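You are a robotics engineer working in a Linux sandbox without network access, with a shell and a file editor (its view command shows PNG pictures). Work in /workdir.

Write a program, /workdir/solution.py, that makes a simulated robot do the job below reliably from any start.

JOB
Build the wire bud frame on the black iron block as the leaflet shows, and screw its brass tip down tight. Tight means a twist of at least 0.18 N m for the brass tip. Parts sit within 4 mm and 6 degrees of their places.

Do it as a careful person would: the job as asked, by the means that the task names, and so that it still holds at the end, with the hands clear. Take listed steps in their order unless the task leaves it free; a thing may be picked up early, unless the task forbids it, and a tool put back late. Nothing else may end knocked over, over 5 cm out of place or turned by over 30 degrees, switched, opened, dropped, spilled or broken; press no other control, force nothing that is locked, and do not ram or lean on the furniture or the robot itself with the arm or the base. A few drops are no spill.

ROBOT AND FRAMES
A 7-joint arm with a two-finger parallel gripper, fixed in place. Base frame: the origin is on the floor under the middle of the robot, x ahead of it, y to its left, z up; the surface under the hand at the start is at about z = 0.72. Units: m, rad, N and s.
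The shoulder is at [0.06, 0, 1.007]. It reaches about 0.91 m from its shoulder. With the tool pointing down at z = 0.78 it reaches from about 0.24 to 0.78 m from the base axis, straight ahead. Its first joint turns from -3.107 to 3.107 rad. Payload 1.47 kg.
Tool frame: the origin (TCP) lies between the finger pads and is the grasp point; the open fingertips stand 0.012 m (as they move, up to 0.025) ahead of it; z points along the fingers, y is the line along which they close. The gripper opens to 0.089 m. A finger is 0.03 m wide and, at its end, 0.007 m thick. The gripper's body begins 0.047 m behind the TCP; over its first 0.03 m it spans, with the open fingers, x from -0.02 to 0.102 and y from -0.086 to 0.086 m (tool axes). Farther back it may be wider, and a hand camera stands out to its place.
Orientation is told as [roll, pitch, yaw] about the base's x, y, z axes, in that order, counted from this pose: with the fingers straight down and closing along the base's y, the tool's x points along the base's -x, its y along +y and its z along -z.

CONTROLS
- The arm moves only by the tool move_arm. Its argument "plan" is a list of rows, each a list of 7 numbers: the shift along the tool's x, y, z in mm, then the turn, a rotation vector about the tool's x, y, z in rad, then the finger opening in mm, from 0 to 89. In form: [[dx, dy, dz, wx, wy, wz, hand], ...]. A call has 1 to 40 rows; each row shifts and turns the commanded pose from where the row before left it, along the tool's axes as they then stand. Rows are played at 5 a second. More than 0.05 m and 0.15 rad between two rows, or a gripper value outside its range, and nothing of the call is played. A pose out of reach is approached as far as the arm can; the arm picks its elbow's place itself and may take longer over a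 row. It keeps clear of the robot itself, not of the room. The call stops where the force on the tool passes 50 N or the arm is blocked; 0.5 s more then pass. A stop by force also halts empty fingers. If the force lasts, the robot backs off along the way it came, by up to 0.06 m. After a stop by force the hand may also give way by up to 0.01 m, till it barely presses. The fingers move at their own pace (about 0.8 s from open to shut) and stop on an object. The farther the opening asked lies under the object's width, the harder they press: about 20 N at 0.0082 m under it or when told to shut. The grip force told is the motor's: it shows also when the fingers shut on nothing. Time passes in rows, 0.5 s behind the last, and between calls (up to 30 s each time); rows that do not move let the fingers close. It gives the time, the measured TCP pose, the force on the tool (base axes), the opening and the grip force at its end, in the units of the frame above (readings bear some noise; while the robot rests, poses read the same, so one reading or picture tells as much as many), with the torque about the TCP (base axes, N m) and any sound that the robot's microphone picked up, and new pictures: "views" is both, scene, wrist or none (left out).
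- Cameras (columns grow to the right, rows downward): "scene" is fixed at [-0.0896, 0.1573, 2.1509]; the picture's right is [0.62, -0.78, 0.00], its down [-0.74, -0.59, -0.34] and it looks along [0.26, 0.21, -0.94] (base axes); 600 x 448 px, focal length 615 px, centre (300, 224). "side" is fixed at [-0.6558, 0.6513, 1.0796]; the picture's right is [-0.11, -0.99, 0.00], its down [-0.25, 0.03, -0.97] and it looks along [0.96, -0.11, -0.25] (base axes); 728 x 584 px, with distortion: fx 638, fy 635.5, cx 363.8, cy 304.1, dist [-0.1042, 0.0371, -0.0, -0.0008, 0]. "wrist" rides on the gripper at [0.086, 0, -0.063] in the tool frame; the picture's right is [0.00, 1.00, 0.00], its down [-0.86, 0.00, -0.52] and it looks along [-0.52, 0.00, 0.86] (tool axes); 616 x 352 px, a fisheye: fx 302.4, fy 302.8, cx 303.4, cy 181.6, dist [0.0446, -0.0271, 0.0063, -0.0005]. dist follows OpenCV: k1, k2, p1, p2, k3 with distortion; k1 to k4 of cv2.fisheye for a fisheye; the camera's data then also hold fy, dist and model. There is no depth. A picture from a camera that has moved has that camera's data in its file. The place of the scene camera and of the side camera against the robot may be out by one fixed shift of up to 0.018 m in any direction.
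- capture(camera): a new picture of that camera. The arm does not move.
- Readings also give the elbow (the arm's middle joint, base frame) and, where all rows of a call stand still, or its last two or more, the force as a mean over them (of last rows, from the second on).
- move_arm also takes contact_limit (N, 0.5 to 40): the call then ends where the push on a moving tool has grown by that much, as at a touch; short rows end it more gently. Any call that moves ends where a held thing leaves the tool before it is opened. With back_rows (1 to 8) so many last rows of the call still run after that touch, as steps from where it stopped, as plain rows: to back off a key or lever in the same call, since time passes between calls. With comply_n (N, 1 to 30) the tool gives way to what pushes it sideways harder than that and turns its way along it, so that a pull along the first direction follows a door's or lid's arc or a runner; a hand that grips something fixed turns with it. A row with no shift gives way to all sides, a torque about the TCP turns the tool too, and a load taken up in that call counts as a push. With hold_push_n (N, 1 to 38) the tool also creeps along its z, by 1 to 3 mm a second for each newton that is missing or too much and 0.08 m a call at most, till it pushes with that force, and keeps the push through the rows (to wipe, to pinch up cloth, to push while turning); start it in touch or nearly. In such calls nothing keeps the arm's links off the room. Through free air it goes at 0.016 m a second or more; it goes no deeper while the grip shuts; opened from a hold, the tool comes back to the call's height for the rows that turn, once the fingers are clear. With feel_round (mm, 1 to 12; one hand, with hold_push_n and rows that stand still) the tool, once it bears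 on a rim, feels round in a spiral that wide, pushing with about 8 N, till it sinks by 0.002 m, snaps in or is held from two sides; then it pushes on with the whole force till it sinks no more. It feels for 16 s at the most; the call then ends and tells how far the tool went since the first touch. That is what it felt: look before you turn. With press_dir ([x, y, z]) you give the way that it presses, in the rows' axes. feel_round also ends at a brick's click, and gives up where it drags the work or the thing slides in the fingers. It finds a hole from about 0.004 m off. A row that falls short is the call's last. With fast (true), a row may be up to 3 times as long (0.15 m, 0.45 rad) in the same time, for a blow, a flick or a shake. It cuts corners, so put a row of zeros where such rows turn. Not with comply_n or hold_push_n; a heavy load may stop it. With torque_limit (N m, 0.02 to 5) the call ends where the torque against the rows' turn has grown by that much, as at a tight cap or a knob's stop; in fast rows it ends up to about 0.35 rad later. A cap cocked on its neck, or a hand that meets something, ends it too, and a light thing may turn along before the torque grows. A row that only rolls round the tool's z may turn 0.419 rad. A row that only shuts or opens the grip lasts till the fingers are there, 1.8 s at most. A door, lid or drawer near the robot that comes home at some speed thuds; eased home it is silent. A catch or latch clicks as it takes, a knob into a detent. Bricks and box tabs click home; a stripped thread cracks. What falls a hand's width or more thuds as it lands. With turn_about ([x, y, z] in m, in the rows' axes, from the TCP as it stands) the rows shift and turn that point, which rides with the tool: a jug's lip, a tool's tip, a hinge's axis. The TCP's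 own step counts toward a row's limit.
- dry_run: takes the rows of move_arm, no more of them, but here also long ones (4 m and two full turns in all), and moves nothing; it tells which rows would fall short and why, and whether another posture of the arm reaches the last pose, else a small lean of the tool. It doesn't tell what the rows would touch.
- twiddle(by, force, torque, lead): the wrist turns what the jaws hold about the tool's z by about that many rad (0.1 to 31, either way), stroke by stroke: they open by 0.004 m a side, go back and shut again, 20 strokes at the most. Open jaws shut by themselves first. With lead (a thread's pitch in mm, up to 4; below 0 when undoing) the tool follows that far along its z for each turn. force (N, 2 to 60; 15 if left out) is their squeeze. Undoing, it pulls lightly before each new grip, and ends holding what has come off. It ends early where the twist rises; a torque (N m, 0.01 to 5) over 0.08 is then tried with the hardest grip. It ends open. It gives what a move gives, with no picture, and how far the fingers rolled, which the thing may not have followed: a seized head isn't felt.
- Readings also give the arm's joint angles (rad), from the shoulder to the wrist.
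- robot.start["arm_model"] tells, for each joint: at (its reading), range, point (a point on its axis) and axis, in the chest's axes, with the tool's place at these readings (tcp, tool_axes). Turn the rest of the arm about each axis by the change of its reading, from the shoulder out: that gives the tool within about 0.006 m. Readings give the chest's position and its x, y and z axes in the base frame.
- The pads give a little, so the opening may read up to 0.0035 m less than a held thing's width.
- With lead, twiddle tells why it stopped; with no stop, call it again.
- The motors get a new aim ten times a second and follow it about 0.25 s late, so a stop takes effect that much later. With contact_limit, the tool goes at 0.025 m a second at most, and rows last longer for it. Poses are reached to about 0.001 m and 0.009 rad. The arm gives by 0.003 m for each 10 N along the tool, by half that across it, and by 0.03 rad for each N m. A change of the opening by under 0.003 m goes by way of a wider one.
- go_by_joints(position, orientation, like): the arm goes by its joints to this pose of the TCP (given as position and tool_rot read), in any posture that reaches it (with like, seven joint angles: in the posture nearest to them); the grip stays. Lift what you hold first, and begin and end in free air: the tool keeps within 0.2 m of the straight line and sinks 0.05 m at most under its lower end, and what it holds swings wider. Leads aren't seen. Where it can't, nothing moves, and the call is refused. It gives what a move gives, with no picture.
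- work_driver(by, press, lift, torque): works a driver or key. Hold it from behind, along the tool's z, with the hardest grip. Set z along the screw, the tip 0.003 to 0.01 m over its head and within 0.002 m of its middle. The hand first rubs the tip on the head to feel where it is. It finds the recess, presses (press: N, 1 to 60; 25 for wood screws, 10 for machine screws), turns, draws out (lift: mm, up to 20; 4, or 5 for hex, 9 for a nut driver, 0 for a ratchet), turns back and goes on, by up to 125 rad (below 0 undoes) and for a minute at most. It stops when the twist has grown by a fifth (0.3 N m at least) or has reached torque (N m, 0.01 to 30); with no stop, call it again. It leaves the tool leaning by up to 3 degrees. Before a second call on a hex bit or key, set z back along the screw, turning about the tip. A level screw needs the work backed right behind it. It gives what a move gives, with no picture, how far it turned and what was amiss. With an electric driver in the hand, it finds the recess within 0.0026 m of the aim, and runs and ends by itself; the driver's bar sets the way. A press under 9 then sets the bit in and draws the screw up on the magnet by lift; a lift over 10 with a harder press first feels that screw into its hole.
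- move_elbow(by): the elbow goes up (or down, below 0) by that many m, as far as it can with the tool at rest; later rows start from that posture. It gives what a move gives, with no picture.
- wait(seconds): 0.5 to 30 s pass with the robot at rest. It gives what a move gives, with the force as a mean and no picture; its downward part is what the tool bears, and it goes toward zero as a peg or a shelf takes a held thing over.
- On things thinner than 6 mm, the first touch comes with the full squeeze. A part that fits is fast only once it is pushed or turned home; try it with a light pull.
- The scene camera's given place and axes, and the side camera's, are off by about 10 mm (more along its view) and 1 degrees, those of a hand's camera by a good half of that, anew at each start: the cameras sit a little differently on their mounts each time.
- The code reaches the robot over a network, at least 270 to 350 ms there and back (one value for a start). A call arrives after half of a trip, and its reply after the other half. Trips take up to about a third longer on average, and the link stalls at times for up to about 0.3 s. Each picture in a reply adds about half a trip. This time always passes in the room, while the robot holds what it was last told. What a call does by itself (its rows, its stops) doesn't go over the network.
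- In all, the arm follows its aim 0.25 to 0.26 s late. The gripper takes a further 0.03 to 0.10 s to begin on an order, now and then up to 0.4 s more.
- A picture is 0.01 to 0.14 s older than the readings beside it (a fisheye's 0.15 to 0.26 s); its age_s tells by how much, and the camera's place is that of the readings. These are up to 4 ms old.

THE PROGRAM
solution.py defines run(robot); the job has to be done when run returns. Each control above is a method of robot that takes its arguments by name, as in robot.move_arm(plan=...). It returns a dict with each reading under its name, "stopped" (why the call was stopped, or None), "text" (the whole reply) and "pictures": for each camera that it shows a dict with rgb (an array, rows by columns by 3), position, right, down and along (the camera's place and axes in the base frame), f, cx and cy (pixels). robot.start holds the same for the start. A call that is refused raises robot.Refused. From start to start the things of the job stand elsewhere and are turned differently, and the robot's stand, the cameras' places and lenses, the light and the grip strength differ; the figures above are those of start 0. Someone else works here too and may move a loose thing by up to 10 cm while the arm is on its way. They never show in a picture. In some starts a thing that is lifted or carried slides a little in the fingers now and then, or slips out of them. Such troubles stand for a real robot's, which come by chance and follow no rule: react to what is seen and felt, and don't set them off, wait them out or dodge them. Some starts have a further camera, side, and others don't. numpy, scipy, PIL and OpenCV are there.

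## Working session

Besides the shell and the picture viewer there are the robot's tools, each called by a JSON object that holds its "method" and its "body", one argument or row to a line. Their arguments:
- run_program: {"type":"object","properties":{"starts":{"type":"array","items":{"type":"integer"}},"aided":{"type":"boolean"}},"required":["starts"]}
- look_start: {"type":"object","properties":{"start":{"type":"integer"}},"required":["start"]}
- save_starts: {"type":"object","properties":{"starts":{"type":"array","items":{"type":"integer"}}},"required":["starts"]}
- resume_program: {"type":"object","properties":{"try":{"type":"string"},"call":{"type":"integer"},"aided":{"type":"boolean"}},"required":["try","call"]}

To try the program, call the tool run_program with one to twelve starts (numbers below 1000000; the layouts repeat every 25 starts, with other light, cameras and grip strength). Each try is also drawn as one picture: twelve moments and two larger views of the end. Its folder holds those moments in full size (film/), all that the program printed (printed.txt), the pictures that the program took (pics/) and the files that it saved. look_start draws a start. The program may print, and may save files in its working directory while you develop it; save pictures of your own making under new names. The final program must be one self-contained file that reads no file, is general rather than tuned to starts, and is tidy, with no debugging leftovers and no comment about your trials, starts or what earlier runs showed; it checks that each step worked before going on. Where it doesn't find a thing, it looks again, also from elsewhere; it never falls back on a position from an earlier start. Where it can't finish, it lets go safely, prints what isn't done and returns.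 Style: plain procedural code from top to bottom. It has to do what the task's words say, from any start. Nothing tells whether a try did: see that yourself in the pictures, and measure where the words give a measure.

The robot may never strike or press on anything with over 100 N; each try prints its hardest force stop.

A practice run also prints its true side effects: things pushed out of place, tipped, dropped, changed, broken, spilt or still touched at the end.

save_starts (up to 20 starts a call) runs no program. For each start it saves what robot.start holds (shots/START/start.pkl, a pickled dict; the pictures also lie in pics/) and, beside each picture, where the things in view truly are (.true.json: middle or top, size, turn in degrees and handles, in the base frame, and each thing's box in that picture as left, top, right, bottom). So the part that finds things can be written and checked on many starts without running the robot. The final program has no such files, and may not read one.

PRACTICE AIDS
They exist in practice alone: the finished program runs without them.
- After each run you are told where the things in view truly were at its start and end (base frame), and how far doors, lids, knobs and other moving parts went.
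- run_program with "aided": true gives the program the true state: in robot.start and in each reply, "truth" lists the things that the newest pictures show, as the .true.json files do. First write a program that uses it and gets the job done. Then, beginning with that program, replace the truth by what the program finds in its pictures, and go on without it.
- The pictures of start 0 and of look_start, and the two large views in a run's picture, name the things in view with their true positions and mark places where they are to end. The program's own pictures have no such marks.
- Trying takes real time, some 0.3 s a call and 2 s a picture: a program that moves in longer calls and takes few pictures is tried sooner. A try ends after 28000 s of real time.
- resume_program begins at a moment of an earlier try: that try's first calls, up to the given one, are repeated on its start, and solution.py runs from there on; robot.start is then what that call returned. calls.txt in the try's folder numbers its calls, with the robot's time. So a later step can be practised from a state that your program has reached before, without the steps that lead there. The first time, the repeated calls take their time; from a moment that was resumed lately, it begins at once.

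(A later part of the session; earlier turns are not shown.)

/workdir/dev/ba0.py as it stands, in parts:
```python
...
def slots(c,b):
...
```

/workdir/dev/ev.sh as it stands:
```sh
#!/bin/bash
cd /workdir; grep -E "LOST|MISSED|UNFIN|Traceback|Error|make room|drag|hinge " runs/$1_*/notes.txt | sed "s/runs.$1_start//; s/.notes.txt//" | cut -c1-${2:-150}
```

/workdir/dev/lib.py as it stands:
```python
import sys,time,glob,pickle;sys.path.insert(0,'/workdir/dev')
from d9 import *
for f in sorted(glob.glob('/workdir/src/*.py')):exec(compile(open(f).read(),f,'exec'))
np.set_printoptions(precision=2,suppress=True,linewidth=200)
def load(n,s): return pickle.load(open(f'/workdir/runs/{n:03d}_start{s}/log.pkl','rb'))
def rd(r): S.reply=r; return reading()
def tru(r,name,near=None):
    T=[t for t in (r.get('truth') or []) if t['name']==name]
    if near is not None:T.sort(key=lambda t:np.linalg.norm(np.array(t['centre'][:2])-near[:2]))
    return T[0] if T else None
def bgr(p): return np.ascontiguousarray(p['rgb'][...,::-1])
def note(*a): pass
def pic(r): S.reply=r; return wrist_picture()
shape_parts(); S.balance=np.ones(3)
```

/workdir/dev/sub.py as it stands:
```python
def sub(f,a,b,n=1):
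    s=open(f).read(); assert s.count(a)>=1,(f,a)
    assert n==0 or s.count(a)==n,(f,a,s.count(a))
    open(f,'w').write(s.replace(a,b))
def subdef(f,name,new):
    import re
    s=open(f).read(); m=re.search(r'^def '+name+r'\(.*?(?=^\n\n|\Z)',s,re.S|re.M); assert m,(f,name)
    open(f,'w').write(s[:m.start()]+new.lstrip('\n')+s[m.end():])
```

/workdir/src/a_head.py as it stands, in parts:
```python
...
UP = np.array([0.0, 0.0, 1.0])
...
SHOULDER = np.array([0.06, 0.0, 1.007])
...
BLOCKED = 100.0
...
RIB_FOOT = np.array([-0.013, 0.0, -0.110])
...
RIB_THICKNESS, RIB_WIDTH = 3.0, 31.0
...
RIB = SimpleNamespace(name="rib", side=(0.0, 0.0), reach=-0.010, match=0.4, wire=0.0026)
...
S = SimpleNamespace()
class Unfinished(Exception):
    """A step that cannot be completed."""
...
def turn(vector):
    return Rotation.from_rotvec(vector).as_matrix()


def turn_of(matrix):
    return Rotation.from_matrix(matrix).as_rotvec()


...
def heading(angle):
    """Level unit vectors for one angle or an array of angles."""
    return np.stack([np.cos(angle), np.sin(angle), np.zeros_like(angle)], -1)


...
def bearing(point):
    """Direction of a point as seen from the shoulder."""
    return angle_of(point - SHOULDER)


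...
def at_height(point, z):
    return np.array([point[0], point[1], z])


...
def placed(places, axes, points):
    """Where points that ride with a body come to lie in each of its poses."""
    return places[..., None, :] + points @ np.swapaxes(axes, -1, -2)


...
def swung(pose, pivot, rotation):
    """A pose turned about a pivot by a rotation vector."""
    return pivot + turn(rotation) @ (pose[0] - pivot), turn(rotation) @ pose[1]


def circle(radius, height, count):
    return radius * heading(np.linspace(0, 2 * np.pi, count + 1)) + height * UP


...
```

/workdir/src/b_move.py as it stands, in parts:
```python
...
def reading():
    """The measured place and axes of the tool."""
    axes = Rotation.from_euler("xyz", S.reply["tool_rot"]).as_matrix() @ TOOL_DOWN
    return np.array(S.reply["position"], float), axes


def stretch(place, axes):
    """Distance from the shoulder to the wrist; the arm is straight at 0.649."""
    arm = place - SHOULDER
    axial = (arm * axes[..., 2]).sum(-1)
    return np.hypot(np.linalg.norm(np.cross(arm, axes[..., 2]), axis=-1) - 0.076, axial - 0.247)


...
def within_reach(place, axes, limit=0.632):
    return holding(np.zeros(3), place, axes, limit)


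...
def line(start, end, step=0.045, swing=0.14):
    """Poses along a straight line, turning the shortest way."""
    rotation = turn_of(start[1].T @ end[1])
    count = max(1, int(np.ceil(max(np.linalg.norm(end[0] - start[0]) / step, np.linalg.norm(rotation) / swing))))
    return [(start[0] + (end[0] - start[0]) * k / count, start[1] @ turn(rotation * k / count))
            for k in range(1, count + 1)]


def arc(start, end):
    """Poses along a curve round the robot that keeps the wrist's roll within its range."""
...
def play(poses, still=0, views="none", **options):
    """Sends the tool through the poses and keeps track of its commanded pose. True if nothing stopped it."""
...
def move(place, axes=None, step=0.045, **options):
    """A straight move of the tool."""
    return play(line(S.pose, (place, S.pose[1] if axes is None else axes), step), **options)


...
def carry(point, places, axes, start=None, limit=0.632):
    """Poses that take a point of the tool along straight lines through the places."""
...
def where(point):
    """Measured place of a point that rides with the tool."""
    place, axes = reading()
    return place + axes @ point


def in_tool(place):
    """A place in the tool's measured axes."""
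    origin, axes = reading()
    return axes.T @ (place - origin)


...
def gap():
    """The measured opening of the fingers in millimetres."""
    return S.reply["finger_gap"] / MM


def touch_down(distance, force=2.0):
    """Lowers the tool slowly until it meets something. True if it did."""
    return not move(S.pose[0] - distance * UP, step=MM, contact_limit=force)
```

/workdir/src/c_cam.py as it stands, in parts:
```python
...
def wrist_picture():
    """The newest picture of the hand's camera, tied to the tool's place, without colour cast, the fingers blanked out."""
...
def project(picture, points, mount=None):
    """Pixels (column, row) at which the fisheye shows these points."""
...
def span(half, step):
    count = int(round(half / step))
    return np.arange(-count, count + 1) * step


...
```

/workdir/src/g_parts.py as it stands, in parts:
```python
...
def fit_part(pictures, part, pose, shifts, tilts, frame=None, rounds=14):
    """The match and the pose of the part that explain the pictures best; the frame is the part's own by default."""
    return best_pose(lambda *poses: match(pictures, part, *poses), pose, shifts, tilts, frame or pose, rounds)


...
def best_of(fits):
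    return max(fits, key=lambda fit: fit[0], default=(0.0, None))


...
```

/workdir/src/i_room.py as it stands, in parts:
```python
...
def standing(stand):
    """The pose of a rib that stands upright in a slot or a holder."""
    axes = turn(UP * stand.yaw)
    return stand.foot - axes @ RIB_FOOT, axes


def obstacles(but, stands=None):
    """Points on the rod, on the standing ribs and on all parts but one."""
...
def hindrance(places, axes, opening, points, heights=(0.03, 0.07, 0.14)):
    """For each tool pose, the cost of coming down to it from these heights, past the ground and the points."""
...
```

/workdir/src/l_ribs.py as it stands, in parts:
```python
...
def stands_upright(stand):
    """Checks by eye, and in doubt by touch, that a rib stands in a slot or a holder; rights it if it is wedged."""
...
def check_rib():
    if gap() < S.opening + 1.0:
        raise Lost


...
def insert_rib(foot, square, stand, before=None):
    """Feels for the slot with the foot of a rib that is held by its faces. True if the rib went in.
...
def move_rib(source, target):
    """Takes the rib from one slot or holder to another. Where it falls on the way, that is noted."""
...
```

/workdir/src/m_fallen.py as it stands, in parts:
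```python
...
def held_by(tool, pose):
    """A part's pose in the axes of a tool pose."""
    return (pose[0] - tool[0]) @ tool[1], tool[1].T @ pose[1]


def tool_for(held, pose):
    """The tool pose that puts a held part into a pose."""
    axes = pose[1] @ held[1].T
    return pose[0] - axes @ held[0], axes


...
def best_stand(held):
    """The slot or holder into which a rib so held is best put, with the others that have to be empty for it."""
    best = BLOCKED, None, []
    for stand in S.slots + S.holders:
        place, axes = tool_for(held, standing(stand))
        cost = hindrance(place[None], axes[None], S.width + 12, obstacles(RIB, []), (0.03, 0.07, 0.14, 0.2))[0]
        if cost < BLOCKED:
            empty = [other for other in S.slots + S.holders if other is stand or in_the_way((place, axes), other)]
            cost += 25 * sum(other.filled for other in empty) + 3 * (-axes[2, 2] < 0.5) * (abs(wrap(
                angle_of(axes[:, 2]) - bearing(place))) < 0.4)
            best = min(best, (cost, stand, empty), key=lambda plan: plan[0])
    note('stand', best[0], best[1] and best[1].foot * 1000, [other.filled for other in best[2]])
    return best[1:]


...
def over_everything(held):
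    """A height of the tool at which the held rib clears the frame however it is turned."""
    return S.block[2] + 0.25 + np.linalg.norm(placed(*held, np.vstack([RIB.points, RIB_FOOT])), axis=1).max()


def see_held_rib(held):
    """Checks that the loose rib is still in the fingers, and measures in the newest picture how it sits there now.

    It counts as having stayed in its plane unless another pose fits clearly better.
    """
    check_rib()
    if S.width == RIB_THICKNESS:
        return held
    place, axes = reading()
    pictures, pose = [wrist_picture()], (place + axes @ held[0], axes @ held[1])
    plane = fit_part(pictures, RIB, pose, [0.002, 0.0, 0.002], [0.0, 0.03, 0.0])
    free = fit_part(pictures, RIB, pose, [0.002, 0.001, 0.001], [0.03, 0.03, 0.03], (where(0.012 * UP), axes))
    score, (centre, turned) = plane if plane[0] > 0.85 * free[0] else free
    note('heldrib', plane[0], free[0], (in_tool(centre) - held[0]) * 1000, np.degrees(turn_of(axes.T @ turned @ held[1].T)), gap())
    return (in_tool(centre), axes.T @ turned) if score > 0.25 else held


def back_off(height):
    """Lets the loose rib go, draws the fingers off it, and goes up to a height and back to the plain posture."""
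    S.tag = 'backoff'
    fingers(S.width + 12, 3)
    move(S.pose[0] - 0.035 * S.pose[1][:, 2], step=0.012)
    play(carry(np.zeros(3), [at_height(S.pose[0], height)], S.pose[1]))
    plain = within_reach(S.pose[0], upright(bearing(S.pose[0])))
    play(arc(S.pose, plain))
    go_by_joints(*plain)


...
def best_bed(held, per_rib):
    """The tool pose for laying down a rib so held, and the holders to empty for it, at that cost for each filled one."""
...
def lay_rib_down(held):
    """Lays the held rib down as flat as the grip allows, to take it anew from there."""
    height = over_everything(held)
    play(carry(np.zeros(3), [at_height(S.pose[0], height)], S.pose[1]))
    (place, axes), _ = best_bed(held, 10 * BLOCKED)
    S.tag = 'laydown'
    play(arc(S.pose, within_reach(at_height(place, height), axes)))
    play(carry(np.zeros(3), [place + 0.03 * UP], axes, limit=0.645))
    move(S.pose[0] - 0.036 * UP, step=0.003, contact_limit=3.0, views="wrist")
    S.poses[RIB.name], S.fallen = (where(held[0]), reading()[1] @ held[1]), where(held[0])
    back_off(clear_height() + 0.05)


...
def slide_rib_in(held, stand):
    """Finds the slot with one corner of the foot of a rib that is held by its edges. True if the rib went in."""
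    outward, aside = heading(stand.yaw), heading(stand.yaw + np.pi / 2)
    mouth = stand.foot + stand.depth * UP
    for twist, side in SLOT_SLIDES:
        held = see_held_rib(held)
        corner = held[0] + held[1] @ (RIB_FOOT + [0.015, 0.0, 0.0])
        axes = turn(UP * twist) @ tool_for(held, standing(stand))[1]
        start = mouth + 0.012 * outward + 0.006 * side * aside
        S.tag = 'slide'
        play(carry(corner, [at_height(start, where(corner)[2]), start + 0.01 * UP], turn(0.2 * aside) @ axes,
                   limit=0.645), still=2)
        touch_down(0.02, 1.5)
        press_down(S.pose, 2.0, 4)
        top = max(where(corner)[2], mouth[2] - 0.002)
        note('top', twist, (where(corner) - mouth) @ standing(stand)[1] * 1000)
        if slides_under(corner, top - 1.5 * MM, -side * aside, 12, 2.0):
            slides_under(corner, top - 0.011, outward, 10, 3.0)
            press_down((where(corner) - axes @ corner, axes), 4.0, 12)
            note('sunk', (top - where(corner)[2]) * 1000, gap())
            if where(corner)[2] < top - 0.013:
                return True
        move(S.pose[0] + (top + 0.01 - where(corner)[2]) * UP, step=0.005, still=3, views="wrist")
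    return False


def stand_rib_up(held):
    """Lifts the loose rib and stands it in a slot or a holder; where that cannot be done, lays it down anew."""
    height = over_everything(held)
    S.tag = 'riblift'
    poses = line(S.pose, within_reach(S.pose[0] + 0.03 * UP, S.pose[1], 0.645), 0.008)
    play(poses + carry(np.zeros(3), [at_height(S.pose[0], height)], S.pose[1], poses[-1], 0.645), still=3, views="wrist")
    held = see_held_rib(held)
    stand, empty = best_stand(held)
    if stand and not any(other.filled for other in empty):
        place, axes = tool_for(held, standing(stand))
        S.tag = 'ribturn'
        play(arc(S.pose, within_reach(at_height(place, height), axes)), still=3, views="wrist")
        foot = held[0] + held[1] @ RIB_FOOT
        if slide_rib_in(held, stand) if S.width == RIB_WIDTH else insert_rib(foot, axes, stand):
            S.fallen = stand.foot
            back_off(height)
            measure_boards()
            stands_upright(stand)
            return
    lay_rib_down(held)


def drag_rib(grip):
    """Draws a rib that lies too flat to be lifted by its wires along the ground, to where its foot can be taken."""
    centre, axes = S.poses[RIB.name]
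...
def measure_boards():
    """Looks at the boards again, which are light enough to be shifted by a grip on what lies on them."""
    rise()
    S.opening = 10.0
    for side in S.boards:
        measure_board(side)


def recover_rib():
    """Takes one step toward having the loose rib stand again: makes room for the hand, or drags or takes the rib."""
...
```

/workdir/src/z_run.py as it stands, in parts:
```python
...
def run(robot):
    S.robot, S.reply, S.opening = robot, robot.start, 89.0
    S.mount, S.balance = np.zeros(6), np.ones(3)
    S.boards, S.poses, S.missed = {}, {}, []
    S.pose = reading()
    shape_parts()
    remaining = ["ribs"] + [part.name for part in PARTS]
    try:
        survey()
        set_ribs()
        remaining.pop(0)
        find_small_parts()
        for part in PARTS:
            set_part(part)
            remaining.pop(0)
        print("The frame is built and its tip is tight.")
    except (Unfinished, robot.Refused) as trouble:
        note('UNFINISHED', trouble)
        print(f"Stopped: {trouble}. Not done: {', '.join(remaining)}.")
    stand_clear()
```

```bash
cd /workdir && cat src/g_parts.py | sed -n 1,184p; sed -n 1,73p src/c_cam.py
```

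```text
# ---------------------------------------------------------------- seeing loose parts

def spokes(axes, count):
    """Unit vectors all round each of several axes."""
    first = unit(np.cross(axes, [0.59, 0.47, 0.66]))
    angles = np.arange(count)[:, None] * 2 * np.pi / count
    return first[:, None] * np.cos(angles) + np.cross(axes, first)[:, None] * np.sin(angles)


def circle_edges(picture, centres, axes, radius, count):
    """Points round several circles, and the directions that lead across each circle in the picture."""
    outward = spokes(axes, count)
    points = centres[:, None] + radius * outward
    return points, unit(np.cross(np.cross(axes[:, None], outward), points - camera(picture)[0]))


def silhouette(picture, centres, axes, profile):
    """Points on the outline of a round solid in several poses, with outward directions and weights."""
    outward = spokes(unit(centres - camera(picture)[0]), 20)
    along = (outward * axes[:, None]).sum(-1, keepdims=True)
    across = outward - along * axes[:, None]
    extent = along * profile[:, 0] + np.linalg.norm(across, axis=-1, keepdims=True) * profile[:, 1]
    farthest = profile[extent.argmax(-1)]
    corners = centres[:, None] + farthest[..., :1] * axes[:, None] + farthest[..., 1:] * unit(across)
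    sides = np.roll(corners, -1, 1) - corners
    normals = unit(outward + np.roll(outward, -1, 1))
    lengths = np.abs((sides * unit(np.roll(outward, -1, 1) - outward)).sum(-1))
    points = np.concatenate([corners + sides * share for share in (0.17, 0.5, 0.83)], 1)
    return points, np.tile(normals, (1, 3, 1)), np.tile(lengths / lengths.sum(1, keepdims=True), 3) / 3


def pixel_size(picture, centres):
    return np.linalg.norm(centres.mean(0) - camera(picture)[0]) / picture["f"]


def step_across(picture, points, across):
    """How clearly the colour changes across an outline, from 0 to 1 at each of its points."""
    change = sample(picture, points + across, "tone") - sample(picture, points - across, "tone")
    return np.nan_to_num(np.tanh(np.linalg.norm(change, axis=-1) / 2.0), nan=0.2)


def greyness(tone):
    return ramp(tone[..., 2] / (tone.max(-1) + 0.01), 0.72, 0.85)


def wire_strength(left, wire, right):
    """How clearly a grey wire stands out from the colours on both sides of it, from 0 to 1; NaN where hidden."""
    contrast = np.minimum(np.linalg.norm(wire - left, axis=-1), np.linalg.norm(wire - right, axis=-1))
    return np.tanh(contrast / 2.5) * greyness(wire)


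def wire_match(picture, part, centres, axes):
    """How well a ring in each of these poses follows wires in the picture."""
    points = placed(centres, axes, part.points)
    across = unit(np.cross(placed(0 * centres, axes, part.directions), points - camera(picture)[0]))
    pixels = project(picture, points)
    width = project(picture, points + part.wire * across) - pixels
    clear = 0.7 * width + 1.2 * unit(width)
    left, one, other, right = (look_up(picture, pixels + offset, "tone")
                               for offset in (-clear, -0.2 * width, 0.2 * width, clear))
    return np.nan_to_num(wire_strength(left, (one + other) / 2, right), nan=0.3).mean(1)


def cup_match(picture, centres, axes):
    """How well the cup in each of these poses explains the picture: its hole, its even top, its outline."""
    pixel = pixel_size(picture, centres)
    tops = centres + CUP.half * axes
    hole, rim = (circle_edges(picture, tops, axes, radius, 24) for radius in (0.0047, CUP.profile[-1, 1]))
    outline, outward, weights = silhouette(picture, centres, axes, CUP.profile)
    inner, outer = (np.nan_to_num(sample(picture, tops[:, None] + radius * spokes(axes, 16), "tone"))
                    for radius in (0.010, 0.016))
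    uneven = np.minimum(outer.std(1), 0.5 + 1.5 * np.abs(outer - inner).mean(1))
    even = ramp(uneven.max(-1), 1.6, 0.6) * greyness(outer.mean(1))
    edges = (0.35 * step_across(picture, hole[0], hole[1] * 1.3 * pixel).mean(1)
             + 0.4 * step_across(picture, rim[0], rim[1] * 1.5 * pixel).mean(1)
             + 0.25 * (step_across(picture, outline, outward * 1.5 * pixel) * weights).sum(1))
    return edges * (0.5 + 0.5 * even)


def tip_match(picture, centres, axes):
    """How well the tip's outline in each of these poses parts brass from what is not brass."""
    pixel = pixel_size(picture, centres)
    outline, outward, weights = silhouette(picture, centres, axes, TIP.profile)
    inside, outside = (np.nan_to_num(sample(picture, outline + outward * way * (1.5 * pixel + 0.001), "yellow"))
                       for way in (-1, 1))
    edge = step_across(picture, outline, outward * 1.3 * pixel)
    return (ramp(inside, 0.4, 0.6) * np.tanh((inside - outside) / 0.2) * (0.3 + 0.7 * edge) * weights).sum(1)


def match(pictures, part, centres, axes):
    if part is RIB:
        return rib_match(pictures, centres, axes)
    if part is CUP or part is TIP:
        solid_match = cup_match if part is CUP else tip_match
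        return np.mean([solid_match(picture, centres, axes[..., 2]) for picture in pictures], 0)
    return np.mean([wire_match(picture, part, centres, axes) for picture in pictures], 0)


def best_pose(rating, pose, shifts, tilts, frame, rounds):
    """Searches round a pose, so far along and about the axes of the frame, for the best rating and its pose."""
    random = np.random.default_rng(0)

    def poses(trials):
        steps = np.clip(trials, -3, 3) * np.r_[shifts, tilts]
        centres, axes = swung(pose, frame[0], steps[:, 3:] @ frame[1].T)
        return centres + steps[:, :3] @ frame[1].T, axes

    mean, scatter, best = np.zeros(6), np.eye(6), np.zeros((1, 6))
    for count in [600] + [160] * rounds:
        trials = np.vstack([best, random.multivariate_normal(mean, scatter, count)])
        leaders = trials[np.argsort(0.002 * (trials ** 2).sum(1) - rating(*poses(trials)))[:20]]
        weights = np.linspace(2, 0.1, 20) / 21
        scatter = 0.25 * scatter + 0.75 * np.cov(leaders.T, aweights=weights)
        mean, best = weights @ leaders, leaders[:1]
    centres, axes = poses(best)
    return float(rating(centres, axes)[0]), (centres[0], axes[0])


def fit_part(pictures, part, pose, shifts, tilts, frame=None, rounds=14):
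    """The match and the pose of the part that explain the pictures best; the frame is the part's own by default."""
    return best_pose(lambda *poses: match(pictures, part, *poses), pose, shifts, tilts, frame or pose, rounds)


def fit_resting(pictures, part, pose, shifts, tilts, rounds=14):
    """Like fit_part, for a part that is likely to touch the ground and cannot be in it."""
    def rating(centres, axes):
        points = placed(centres, axes, part.points[::2])
        over = (points[..., 2] - ground(points, -MM)).min(1) - getattr(part, "wire", 0.0) / 2
        return match(pictures, part, centres, axes) - 20 * (np.abs(over) - MM).clip(0, 0.005)

    return best_pose(rating, pose, shifts, tilts, pose, rounds)


def best_of(fits):
    return max(fits, key=lambda fit: fit[0], default=(0.0, None))


def likely_places(picture, part, centre, half):
    """The few places on the table near centre that look most like a round part."""
    step = 1.5 * MM
    points = patch(at_height(centre, table_height() + 0.024), 0.0, span(half, step), span(half, step))
    radius = np.hypot(*np.meshgrid(span(part.radius + 0.012, step), span(part.radius + 0.012, step)))

    def mean_within(image, inner, outer):
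        zone = (radius >= inner) & (radius < outer)
        return correlate(np.nan_to_num(image), zone / zone.sum())

    tone = np.nan_to_num(sample(picture, points, "tone"))
    if part is TIP:
        brass = ramp(sample(picture, points, "yellow"), 0.47, 0.67)
        score = mean_within(brass, 0, 0.011) - mean_within(brass, 0.020, 0.025)
    elif part is CUP:
        green = tone[..., 1]
        face = mean_within(green, 0.008, 0.016)
        uneven = np.sqrt(np.abs(mean_within(green ** 2, 0.008, 0.016) - face ** 2))
        hole = np.abs(face - mean_within(green, 0, 0.003))
        score = np.tanh(hole / 3) * ramp(uneven, 1.5, 0.2) * mean_within(greyness(tone), 0.008, 0.016) ** 2
    else:
        ridge = cv2.morphologyEx(tone[..., 2], cv2.MORPH_TOPHAT, np.ones((7, 7), np.uint8))
        score = mean_within(np.tanh(ridge / 2) * greyness(tone), part.radius - 0.003, part.radius + 0.003)
    score *= ground(points) < table_height() + HOLDER_HEIGHT + MM
    peaks = np.argwhere((score == ndimage.maximum_filter(score, 13)) & (score > 0.15))
    return [points[tuple(peak)] for peak in sorted(peaks, key=lambda peak: -score[tuple(peak)])[:3]]


def spot_round_part(pictures, part, centre, half):
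    """The match and the pose of a ring, the cup or the tip, if it lies on the table near centre."""
    places = []
    for place in (place for picture in pictures for place in likely_places(picture, part, centre, half)):
        if all(np.linalg.norm(place - other) > 0.008 for other in places):
            places.append(place)
    drop = 0.010 if part is CUP else 0.004
    _, pose = best_of(fit_part(pictures, part, (place - drop * UP, np.eye(3)), [0.004, 0.004, 0.005], [0.12, 0.12, 0],
                               rounds=6) for place in places)
    if pose is None:
        return 0.0, None
    tilt = 0.25 if part is TIP else 0.003 / part.radius
    guesses = [pose, (pose[0], np.eye(3))]
    if part is TIP:
        lying = at_height(pose[0], ground(pose[0]) + TIP.radius)
        guesses += [(lying, axes_about(unit(aside - 0.15 * UP))) for aside in circle(1.0, 0.0, 8)[1:]]
    return best_of(fit_resting(pictures, part, guess, [0.003] * 3, [tilt, tilt, 0]) for guess in guesses)

# ---------------------------------------------------------------- pictures

def wrist_picture():
    """The newest picture of the hand's camera, tied to the tool's place, without colour cast, the fingers blanked out."""
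    place, axes = reading()
    picture = dict(S.reply["pictures"]["wrist"], tool=place)
    picture["rgb"] = (picture["rgb"] * S.balance).astype(np.float32)
    smooth = cv2.GaussianBlur(picture["rgb"], (0, 0), 0.7)
    red, green, blue, _ = shares(smooth)
    picture["tone"] = np.sqrt(smooth + 10)
    yellow = ((1 - blue / red).clip(0) * ramp(green / red, 1.75, 1.35)).astype(np.float32)
    closed = cv2.morphologyEx(yellow, cv2.MORPH_CLOSE, cv2.getStructuringElement(cv2.MORPH_ELLIPSE, (11, 11)))
    picture["yellow"] = np.maximum(yellow, closed * ramp(smooth[..., 0], 150, 200))
    for box in box_points(hand_boxes(np.array([gap()])))[0, :4]:
        for finger in (box[box[:, 1] > 0], box[box[:, 1] < 0]):
            if len(finger):
                outline = cv2.convexHull(project(picture, placed(place, axes, finger)).round().astype(np.int32))
                cv2.fillConvexPoly(picture["tone"], outline, (np.nan,) * 3)
    return picture


def camera(picture, mount=None):
    """Place and axes of the hand's camera, with the error of its mount taken out."""
    mount = S.mount if mount is None else mount
    axes = Rotation.from_matrix(np.stack([picture["right"], picture["down"], picture["along"]], 1)).as_matrix()
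    return picture["tool"] + axes @ (CAMERA_AT @ CAMERA_AXES + mount[:3]), axes @ turn(mount[3:])


def project(picture, points, mount=None):
    """Pixels (column, row) at which the fisheye shows these points."""
    place, axes = camera(picture, mount)
    local = (points - place) @ axes
    radius = np.hypot(local[..., 0], local[..., 1]) + 1e-12
    angle = np.arctan2(radius, local[..., 2])
    bent = angle * (1 + np.polyval([*picture["dist"][::-1], 0], np.minimum(angle, 1.5) ** 2)) / radius
    return np.stack([picture["f"] * local[..., 0] * bent + picture["cx"],
                     picture["fy"] * local[..., 1] * bent + picture["cy"]], -1)


def look_up(picture, pixels, layer):
    """The picture's values at a two-dimensional array of pixels; NaN outside the picture."""
    return cv2.remap(np.asarray(picture[layer], np.float32), pixels.astype(np.float32), None, cv2.INTER_LINEAR,
                     borderMode=cv2.BORDER_CONSTANT, borderValue=(np.nan,) * 3)


def sample(picture, points, layer="rgb"):
    return look_up(picture, project(picture, points), layer)


def patch(centre, yaw, along, across):
    """A level grid of points, indexed by the offsets along yaw and to the left of it."""
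    return centre + along[:, None, None] * heading(yaw) + across[None, :, None] * heading(yaw + np.pi / 2)


def span(half, step):
    count = int(round(half / step))
    return np.arange(-count, count + 1) * step


def shares(colours):
    """Red, green and blue as parts of their sum, and the brightness."""
    total = colours.sum(-1) + 3.0
    return (colours[..., 0] + 1) / total, (colours[..., 1] + 1) / total, (colours[..., 2] + 1) / total, total / 3


def ramp(value, low, high):
    return np.nan_to_num(np.clip((value - low) / (high - low), 0, 1))


def correlate(image, kernel):
    return cv2.filter2D(image.astype(np.float32), -1, kernel.astype(np.float32), borderType=cv2.BORDER_CONSTANT)
```

```bash
cd /workdir && cp -r src src_v5 && cat dev/sub.py && cat > /tmp/e1.py <<'EOF'
exec(open('dev/sub.py').read())
subdef('src/m_fallen.py','see_held_rib','''def see_held_rib(held):
    """Checks that the loose rib is still in the fingers, and measures in the newest picture how it sits there now.

    It counts as having stayed in its plane unless another pose fits clearly better.
    """
    check_rib()
    if S.width == RIB_THICKNESS:
        return held
    place, axes = reading()
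    pictures, pose, pads = [wrist_picture()], (place + axes @ held[0], axes @ held[1]), (where(0.012 * UP), axes)
    plane = fit_part(pictures, RIB, pose, [0.002, 0.0, 0.002], [0.0, 0.03, 0.0])
    free = fit_part(pictures, RIB, pose, [0.002, 0.001, 0.001], [0.03, 0.03, 0.03], pads)
    if max(plane[0], free[0]) < 0.25:
        free = best_of(fit_part(pictures, RIB, swung(pose, pads[0], angle * axes[:, 1]), [0.004, 0.001, 0.003],
                                [0.03, 0.06, 0.03], pads) for angle in span(1.5, 0.15))
    score, (centre, turned) = plane if plane[0] > 0.85 * free[0] else free
    note('heldrib', plane[0], free[0], (in_tool(centre) - held[0]) * 1000, np.degrees(turn_of(axes.T @ turned @ held[1].T)), gap())
    return (in_tool(centre), axes.T @ turned) if score > 0.25 else held
''')
EOF
python3 /tmp/e1.py && cat > /tmp/t1.py <<'EOF'
exec(open('dev/lib.py').read())
L=load(36,230)
def note(*a): print(*a)
for k,v in L[48]['state'].items(): setattr(S,k,v)
S.balance=np.ones(3)
rd(L[48]); pose=L[48]['state']['poses']['rib']
held=held_by(reading(),pose)
for i in (48,49,50):
    for k,v in L[i]['state'].items(): setattr(S,k,v)
    S.reply=L[i]; print(i,L[i]['tag'],L[i]['text'].splitlines()[-1][:150])
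    if L[i].get('pictures'):
        t=time.time(); h=see_held_rib(held); print(time.time()-t)
        p=wrist_picture(); im=bgr(L[i]['pictures']['wrist']).copy(); pl,ax=reading()
        im=cv2.resize(im,None,fx=1.5,fy=1.5)
        for q in project(p,placed(pl+ax@h[0],ax@h[1],RIB.points)): cv2.circle(im,tuple((q*1.5).round().astype(int).tolist()),1,(0,0,255),-1)
        cv2.imwrite(f'/tmp/h{i}.png',im)
cv2.imwrite('/tmp/a.png',np.hstack([cv2.imread(f'/tmp/h{i}.png') for i in (48,49)]))
EOF
python3 /tmp/t1.py
```

```text
def sub(f,a,b,n=1):
    s=open(f).read(); assert s.count(a)>=1,(f,a)
    assert n==0 or s.count(a)==n,(f,a,s.count(a))
    open(f,'w').write(s.replace(a,b))
def subdef(f,name,new):
    import re
    s=open(f).read(); m=re.search(r'^def '+name+r'\(.*?(?=^\n\n|\Z)',s,re.S|re.M); assert m,(f,name)
    open(f,'w').write(s[:m.start()]+new.lstrip('\n')+s[m.end():])
48 shut chest axes: [[1.0, 0.0, 0.0], [0.0, 1.0, 0.0], [0.0, 0.0, 1.0]]
heldrib 0.1111746459571917 0.24716841924537358 [-7.78 -1.24 68.52] [ -1.71 -75.57  -2.34] 32.599999999999994
4.257918119430542
49 riblift chest axes: [[1.0, 0.0, 0.0], [0.0, 1.0, 0.0], [0.0, 0.0, 1.0]]
heldrib 0.05651348627968056 0.1569253181481009 [-3.86 -2.06 53.29] [ -2.69 -56.77  -0.13] 32.599999999999994
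4.243324518203735
50 ribturn chest axes: [[1.0, 0.0, 0.0], [0.0, 1.0, 0.0], [0.0, 0.0, 1.0]]
heldrib 0.0633316117907406 0.1850658989260645 [-5.25 -1.99 57.02] [ -2.18 -70.19  -0.23] 32.599999999999994
5.64526104927063
```

View /tmp/a.png

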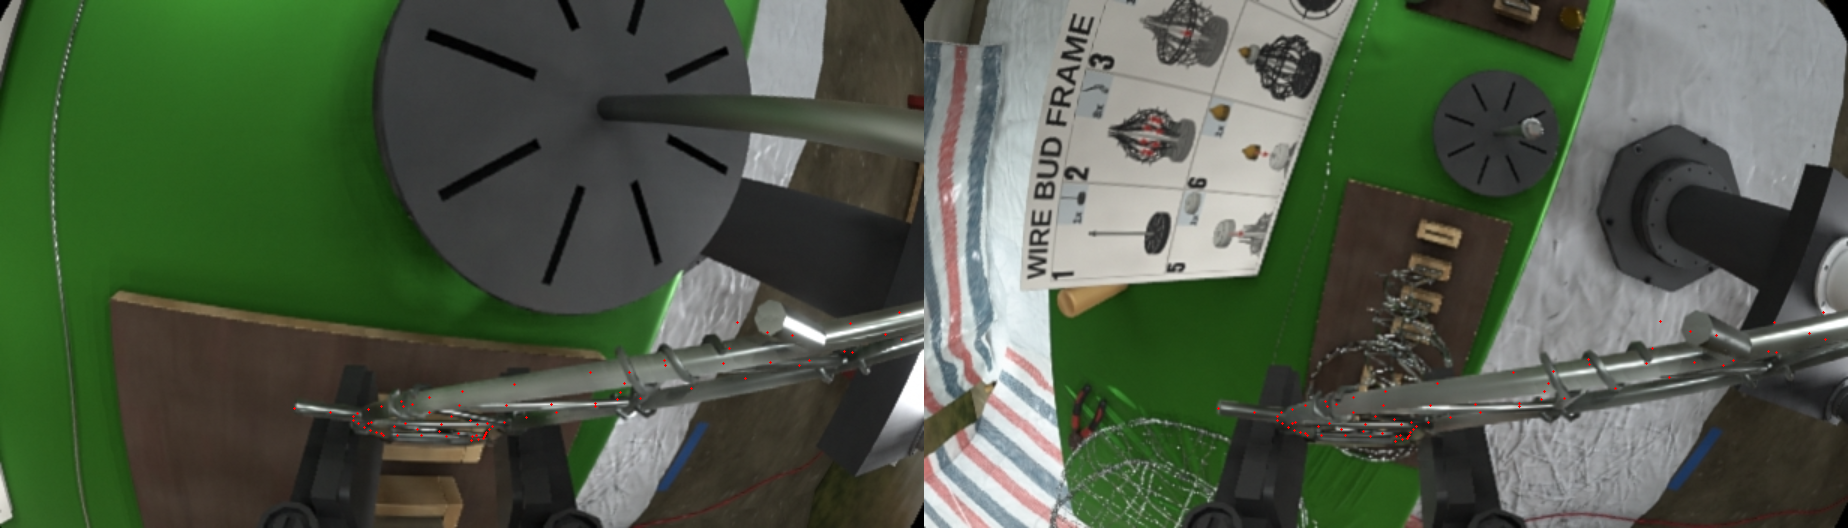

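```bash
cd /workdir && grep -h heldrib runs/03*/notes.txt runs/02[5-9]*/notes.txt | awk '{m=$3>$4?$3:$4; printf "%.2f\n", m}' | sort -n | uniq -c | awk '{printf "%s:%s ", $2,$1}'; echo; grep -l "LOST stop" runs/0[23]*/notes.txt | wc -l
```

```text
0.00:122 0.09:3 0.10:1 0.11:1 0.17:1 0.28:1 0.43:1 0.44:1 0.45:1 0.46:3 0.53:1 0.54:1 0.55:3 0.56:1 0.57:1 0.58:2 0.61:1 0.65:1 0.68:1 0.69:1 0.71:1 0.73:1 0.79:1 
4
```

```bash
cd /workdir && grep heldrib runs/03*/notes.txt runs/02[5-9]*/notes.txt | sed 's/array//g; s/  */ /g' | awk '{m=$3>$4?$3:$4; if (m+0<0.3 && m+0>0.01) print}' | cut -c1-170; grep -h heldrib runs/025*/notes.txt | head -3
```

```text
runs/033_start150/notes.txt:[307|1049] heldrib 0.157 0.165 [ 1.42 0.17 -0. ] [-0. 0.01 -0.93] 33.200
runs/033_start153/notes.txt:[155|551] heldrib 0.262 0.276 [ 1.52 1.95 -0.35] [0.04 0. 0.18] 33.100
runs/036_start230/notes.txt:[50|241] heldrib 0.057 0.088 [-0.27 -0.51 -0.37] [-1.37 0.49 0.01] 32.600
runs/036_start230/notes.txt:[51|245] heldrib 0.063 0.093 [-0.37 -0.36 -0.51] [-0.49 0.34 0.71] 32.600
runs/036_start230/notes.txt:[61|265] heldrib 0.067 0.089 [-0. 1.67 -0.83] [-1.41 0.1 1.68] 32.600
runs/036_start230/notes.txt:[74|287] heldrib 0.072 0.103 [-1.8 -1.72 -0.72] [-2.19 -1.33 0.46] 32.600
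runs/036_start230/notes.txt:[83|303] heldrib 0.081 0.111 [-0.14 2.15 0.17] [-1.51 -0.24 3.29] 32.600
```

```bash
cd /workdir && grep -B6 -A14 "^\[307|1049\] heldrib" runs/033_start150/notes.txt | sed 's/array//g; s/  */ /g' | cut -c1-150 | grep -v slide
```

```text
[301|1031] hover rib 0.791 [267.31 612.44 730.41] [ 0.99 -0.14 -0.04]
[301|1031] plan rib 31.000 cost 27.547 25.236 gap [0.3] lean 0.000 0.110 roll 1.586
[302|1035] hover rib 0.633 [267.33 612.46 730.52] [ 0.99 -0.14 -0.04]
[302|1035] plan rib 31.000 cost 26.978 24.690 gap [0.3] lean 0.000 0.108 roll 1.594
[305|1042] touch [-0.12 0.59 -0.73] [ 0. -0.6 2.9]
[306|1044] shut 33.200 [0.1 1.6 1.8] [ 0.08 0.89 -0.03]
[307|1049] heldrib 0.157 0.165 [ 1.42 0.17 -0. ] [-0. 0.01 -0.93] 33.200
[307|1049] stand 100.000 None []
[308|1053] bed [ 2.53 2.53 2.63 62.55] [ 78.04 598.74 787.63]
[317|1082] board 1 [ 58.64 684.97 728.89] 43.780 207
[318|1087] board -1 [465.51 282.92 728.89] 45.002 130
[320|1097] ribstereo 0.799 [158.9 659.43 743.94] [-0.08 -0.06 -0.99] [ 0.71 0.7 -0.1 ]
[320|1097] plan rib 31.000 cost 1.307 0.401 gap [2.5] lean 0.000 0.101 roll -0.588
[320|1097] stand 1.527 [283.52 462.35 725.89] [False, False]
[320|1097] plan rib 31.000 cost 1.307 0.401 gap [2.5] lean 0.000 0.101 roll -0.588
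[322|1107] hover rib 0.945 [158.96 659.45 743.73] [ 0.71 0.7 -0.09]
[322|1107] plan rib 31.000 cost 0.627 0.400 gap [3.86] lean 0.000 0.000 roll -0.587
[323|1111] hover rib 0.935 [159.01 659.47 744.04] [ 0.71 0.7 -0.09]
[323|1111] plan rib 31.000 cost 0.576 0.400 gap [4.41] lean 0.000 0.000 roll -0.586
[326|1118] shut 31.900 [-0.6 -0.2 0.6] [-0.03 0.83 0.69]
[327|1122] heldrib 0.433 0.450 [ 0.51 -0.72 0.06] [-0.04 0.01 0.47] 31.900
```

```bash
cd /workdir && cp src_v5/m_fallen.py src/m_fallen.py && cat > /tmp/e2.py <<'EOF'
exec(open('dev/sub.py').read())
f='src/m_fallen.py'
sub(f,'''    It counts as having stayed in its plane unless another pose fits clearly better.
''','''    It counts as having stayed in its plane unless another pose fits clearly better. None if it is not seen there.
''')
sub(f,"    return (in_tool(centre), axes.T @ turned) if score > 0.25 else held\n","    return (in_tool(centre), axes.T @ turned) if score > 0.22 else None\n")
sub(f,"        held = see_held_rib(held)\n        corner","        held = see_held_rib(held) or held\n        corner")
sub(f,'''        play(carry(corner, [at_height(start, where(corner)[2]), start + 0.01 * UP], turn(0.2 * aside) @ axes,
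                   limit=0.645), still=2)
        touch_down(0.02, 1.5)
''','''        way = carry(corner, [at_height(start, where(corner)[2]), start + 0.01 * UP], turn(0.2 * aside) @ axes, limit=0.645)
        if not play(way, still=2):
            break
        touch_down(0.02, 1.5)
''')
subdef(f,'stand_rib_up','''def stand_rib_up(held):
    """Lifts the loose rib and stands it in a slot or a holder; where that cannot be done, lays it down anew."""
    height = over_everything(held)
    S.tag = 'riblift'
    poses = line(S.pose, within_reach(S.pose[0] + 0.03 * UP, S.pose[1], 0.645), 0.008)
    play(poses + carry(np.zeros(3), [at_height(S.pose[0], height)], S.pose[1], poses[-1], 0.645), still=3, views="wrist")
    seen = see_held_rib(held)
    held = seen or held
    stand, empty = best_stand(held)
    if seen and stand and not any(other.filled for other in empty):
        place, axes = tool_for(held, standing(stand))
        foot = held[0] + held[1] @ RIB_FOOT
        S.tag = 'ribturn'
        poses = arc(S.pose, within_reach(at_height(SHOULDER + 0.48 * heading(bearing(place)), height), axes))
        poses += carry(foot, [at_height(stand.foot, S.block[2] + 0.25)], axes, poses[-1], 0.64)
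        if play(poses, still=3, views="wrist") and (
                slide_rib_in(held, stand) if S.width == RIB_WIDTH else insert_rib(foot, axes, stand)):
            S.fallen = stand.foot
            back_off(S.block[2] + 0.25 + max(0.05, place[2] - stand.foot[2]))
            measure_boards()
            stands_upright(stand)
            return
    lay_rib_down(held)
''')
sub(f,'''    height = over_everything(held)
    play(carry(np.zeros(3), [at_height(S.pose[0], height)], S.pose[1]))
    (place, axes), _ = best_bed(held, 10 * BLOCKED)
    S.tag = 'laydown'
    play(arc(S.pose, within_reach(at_height(place, height), axes)))
    play(carry(np.zeros(3), [place + 0.03 * UP], axes, limit=0.645))
    move(S.pose[0] - 0.036 * UP, step=0.003, contact_limit=3.0, views="wrist")
''','''    height = over_everything(held)
    play(carry(np.zeros(3), [at_height(S.pose[0], height)], S.pose[1]))
    check_rib()
    (place, axes), _ = best_bed(held, 10 * BLOCKED)
    S.tag = 'laydown'
    play(arc(S.pose, within_reach(at_height(place, height), axes)))
    play(carry(np.zeros(3), [place + 0.09 * UP], axes, limit=0.645))
    if play(carry(np.zeros(3), [place + 0.03 * UP], axes, limit=0.645), contact_limit=3.0):
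        move(S.pose[0] - 0.036 * UP, step=0.003, contact_limit=3.0)
''')
sub(f,'''        cost = hindrance(place[None], axes[None], S.width + 12, obstacles(RIB, []), (0.03, 0.07, 0.14, 0.2))[0]
        if cost < BLOCKED:
''','''        cost = hindrance(place[None], axes[None], S.width + 12, obstacles(RIB, []), (0.03, 0.07, 0.14, 0.2))[0]
        if cost < BLOCKED and stretch(*within_reach(place + 0.275 * UP, axes, 0.64)) < 0.645:
''')
f='src/l_ribs.py'
subdef(f,'set_ribs','''def move_next_rib():
    """Fills the next slot, from the far side to the near one, out of the next holder on its own side."""
    slot = [slot.filled for slot in S.slots].index(False)
    full = [index for index, holder in enumerate(S.holders) if holder.filled]
    move_rib(S.holders[min(full, key=lambda index: ((index - slot) % 2, index))], S.slots[slot])


def ribs_in(stands):
    return sum(stand.filled for stand in stands)


def set_ribs():
    """Stands all ribs in the slots. A fallen one comes first; if it is hidden or hemmed in, the others do."""
    disturbed = put_off = False
    for _ in range(40):
        if ribs_in(S.slots + S.holders) < len(S.slots):
            disturbed = True
            try:
                recover_rib()
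            except Unfinished as trouble:
                note('PUT OFF', trouble)
                if put_off or not ribs_in(S.holders):
                    raise
                put_off, fallen = True, S.fallen
                for _ in range(ribs_in(S.holders)):
                    move_next_rib()
                S.fallen = fallen
        elif ribs_in(S.holders):
            move_next_rib()
        elif not disturbed or all([stands_upright(slot) for slot in S.slots]):
            return
    raise Unfinished("not all ribs stand in their slots")
''')
EOF
python3 /tmp/e2.py && ./mk.sh src/z_run.py && cat dev/xb.py dev/x13.py && sed -i 's/LOST|MISSED/LOST|PUT OFF|MISSED/' dev/ev.sh
```

```text
def T(name):
    return next((t for t in S.reply.get('truth') or [] if t['name']==name),None)
def tn(tag,*names):
    S.tag=tag
    note(tag,np.array(S.reply['position'])*1000,'gap',gap(),'F',np.array(S.reply['wrist_force']),S.reply['stopped'],*[(np.round((np.array(T(n)["centre"])-at_height(S.block,0))*1000,1).tolist(),T(n)['tilt']) if T(n) else None for n in names])
def begin(robot):
    S.robot, S.reply, S.opening, S.mount, S.poses = robot, robot.start, 89.0, np.zeros(6), {}
    S.balance = np.ones(3); S.pose = reading(); S.boards, S.missed = {}, []
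    shape_parts(); survey()

def find_small_parts():
    for part in (CUP, TIP):
        if part.name not in S.poses:
            find_part(part)
_carry_rib=carry_rib
X=SimpleNamespace(n=0)
def carry_rib(foot, stand):
    if sum(t.filled for t in S.slots+S.holders)<8: return _carry_rib(foot,stand)
    X.n+=1
    if X.n not in X.drops: return _carry_rib(foot,stand)
    beside = stand.foot + stand.depth * UP + 0.025 * heading(stand.yaw)
    high = S.block[2] + RIB_HEIGHT + 0.011
    S.tag = 'lift'
    poses = line(S.pose, (S.pose[0] + 0.024 * UP, S.pose[1]), 0.008)
    poses += carry(foot, [at_height(where(foot), high)], S.pose[1], poses[-1])
    poses += arc(poses[-1], holding(foot, at_height(beside, high), upright(stand.yaw)))
    poses += carry(foot, [beside + 0.040 * UP], upright(stand.yaw), poses[-1], 0.64)
    poses = [step for pair in zip([S.pose, *poses], poses) for step in line(*pair, 0.0495, 0.149)]
    k=int(X.rng.integers(5,min(22,len(poses)-3)))
    trail=[S.pose]+poses[:k+2]
    plan = [[*(a[1].T @ (b[0] - a[0]) / MM), *turn_of(a[1].T @ b[1]), 0.0 if i<k else 10.0] for i,(a, b) in enumerate(zip(trail, trail[1:]))]
    S.reply=S.robot.move_arm(plan=np.array(plan,float).tolist(),views='none'); S.pose=reading(); S.opening=10.0
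    play([],3,views='wrist')
    note('DROP',X.n,k,len(poses))
    raise Lost
_recover=recover_rib
def recover_rib():
    if S.reply['time_s']>1500: raise Unfinished('time')
    _recover()
def run(robot):
    X.rng=np.random.default_rng(int(robot.start['pictures']['wrist']['rgb'].sum()))
    first=int(X.rng.integers(1,5)); X.drops={first,first+int(X.rng.integers(1,4))}
    try:
        begin(robot); set_ribs(); print('done')
    except Unfinished as t:
        note('UNFINISHED',t); print(t)
```

```bash
cd /workdir && python3 - <<'EOF'
exec(open('dev/sub.py').read())
sub('src/m_fallen.py',"            back_off(S.block[2] + 0.25 + max(0.05, place[2] - stand.foot[2]))\n","            back_off(height)\n")
EOF
./mk.sh src/z_run.py
```

```text
(no output)
```

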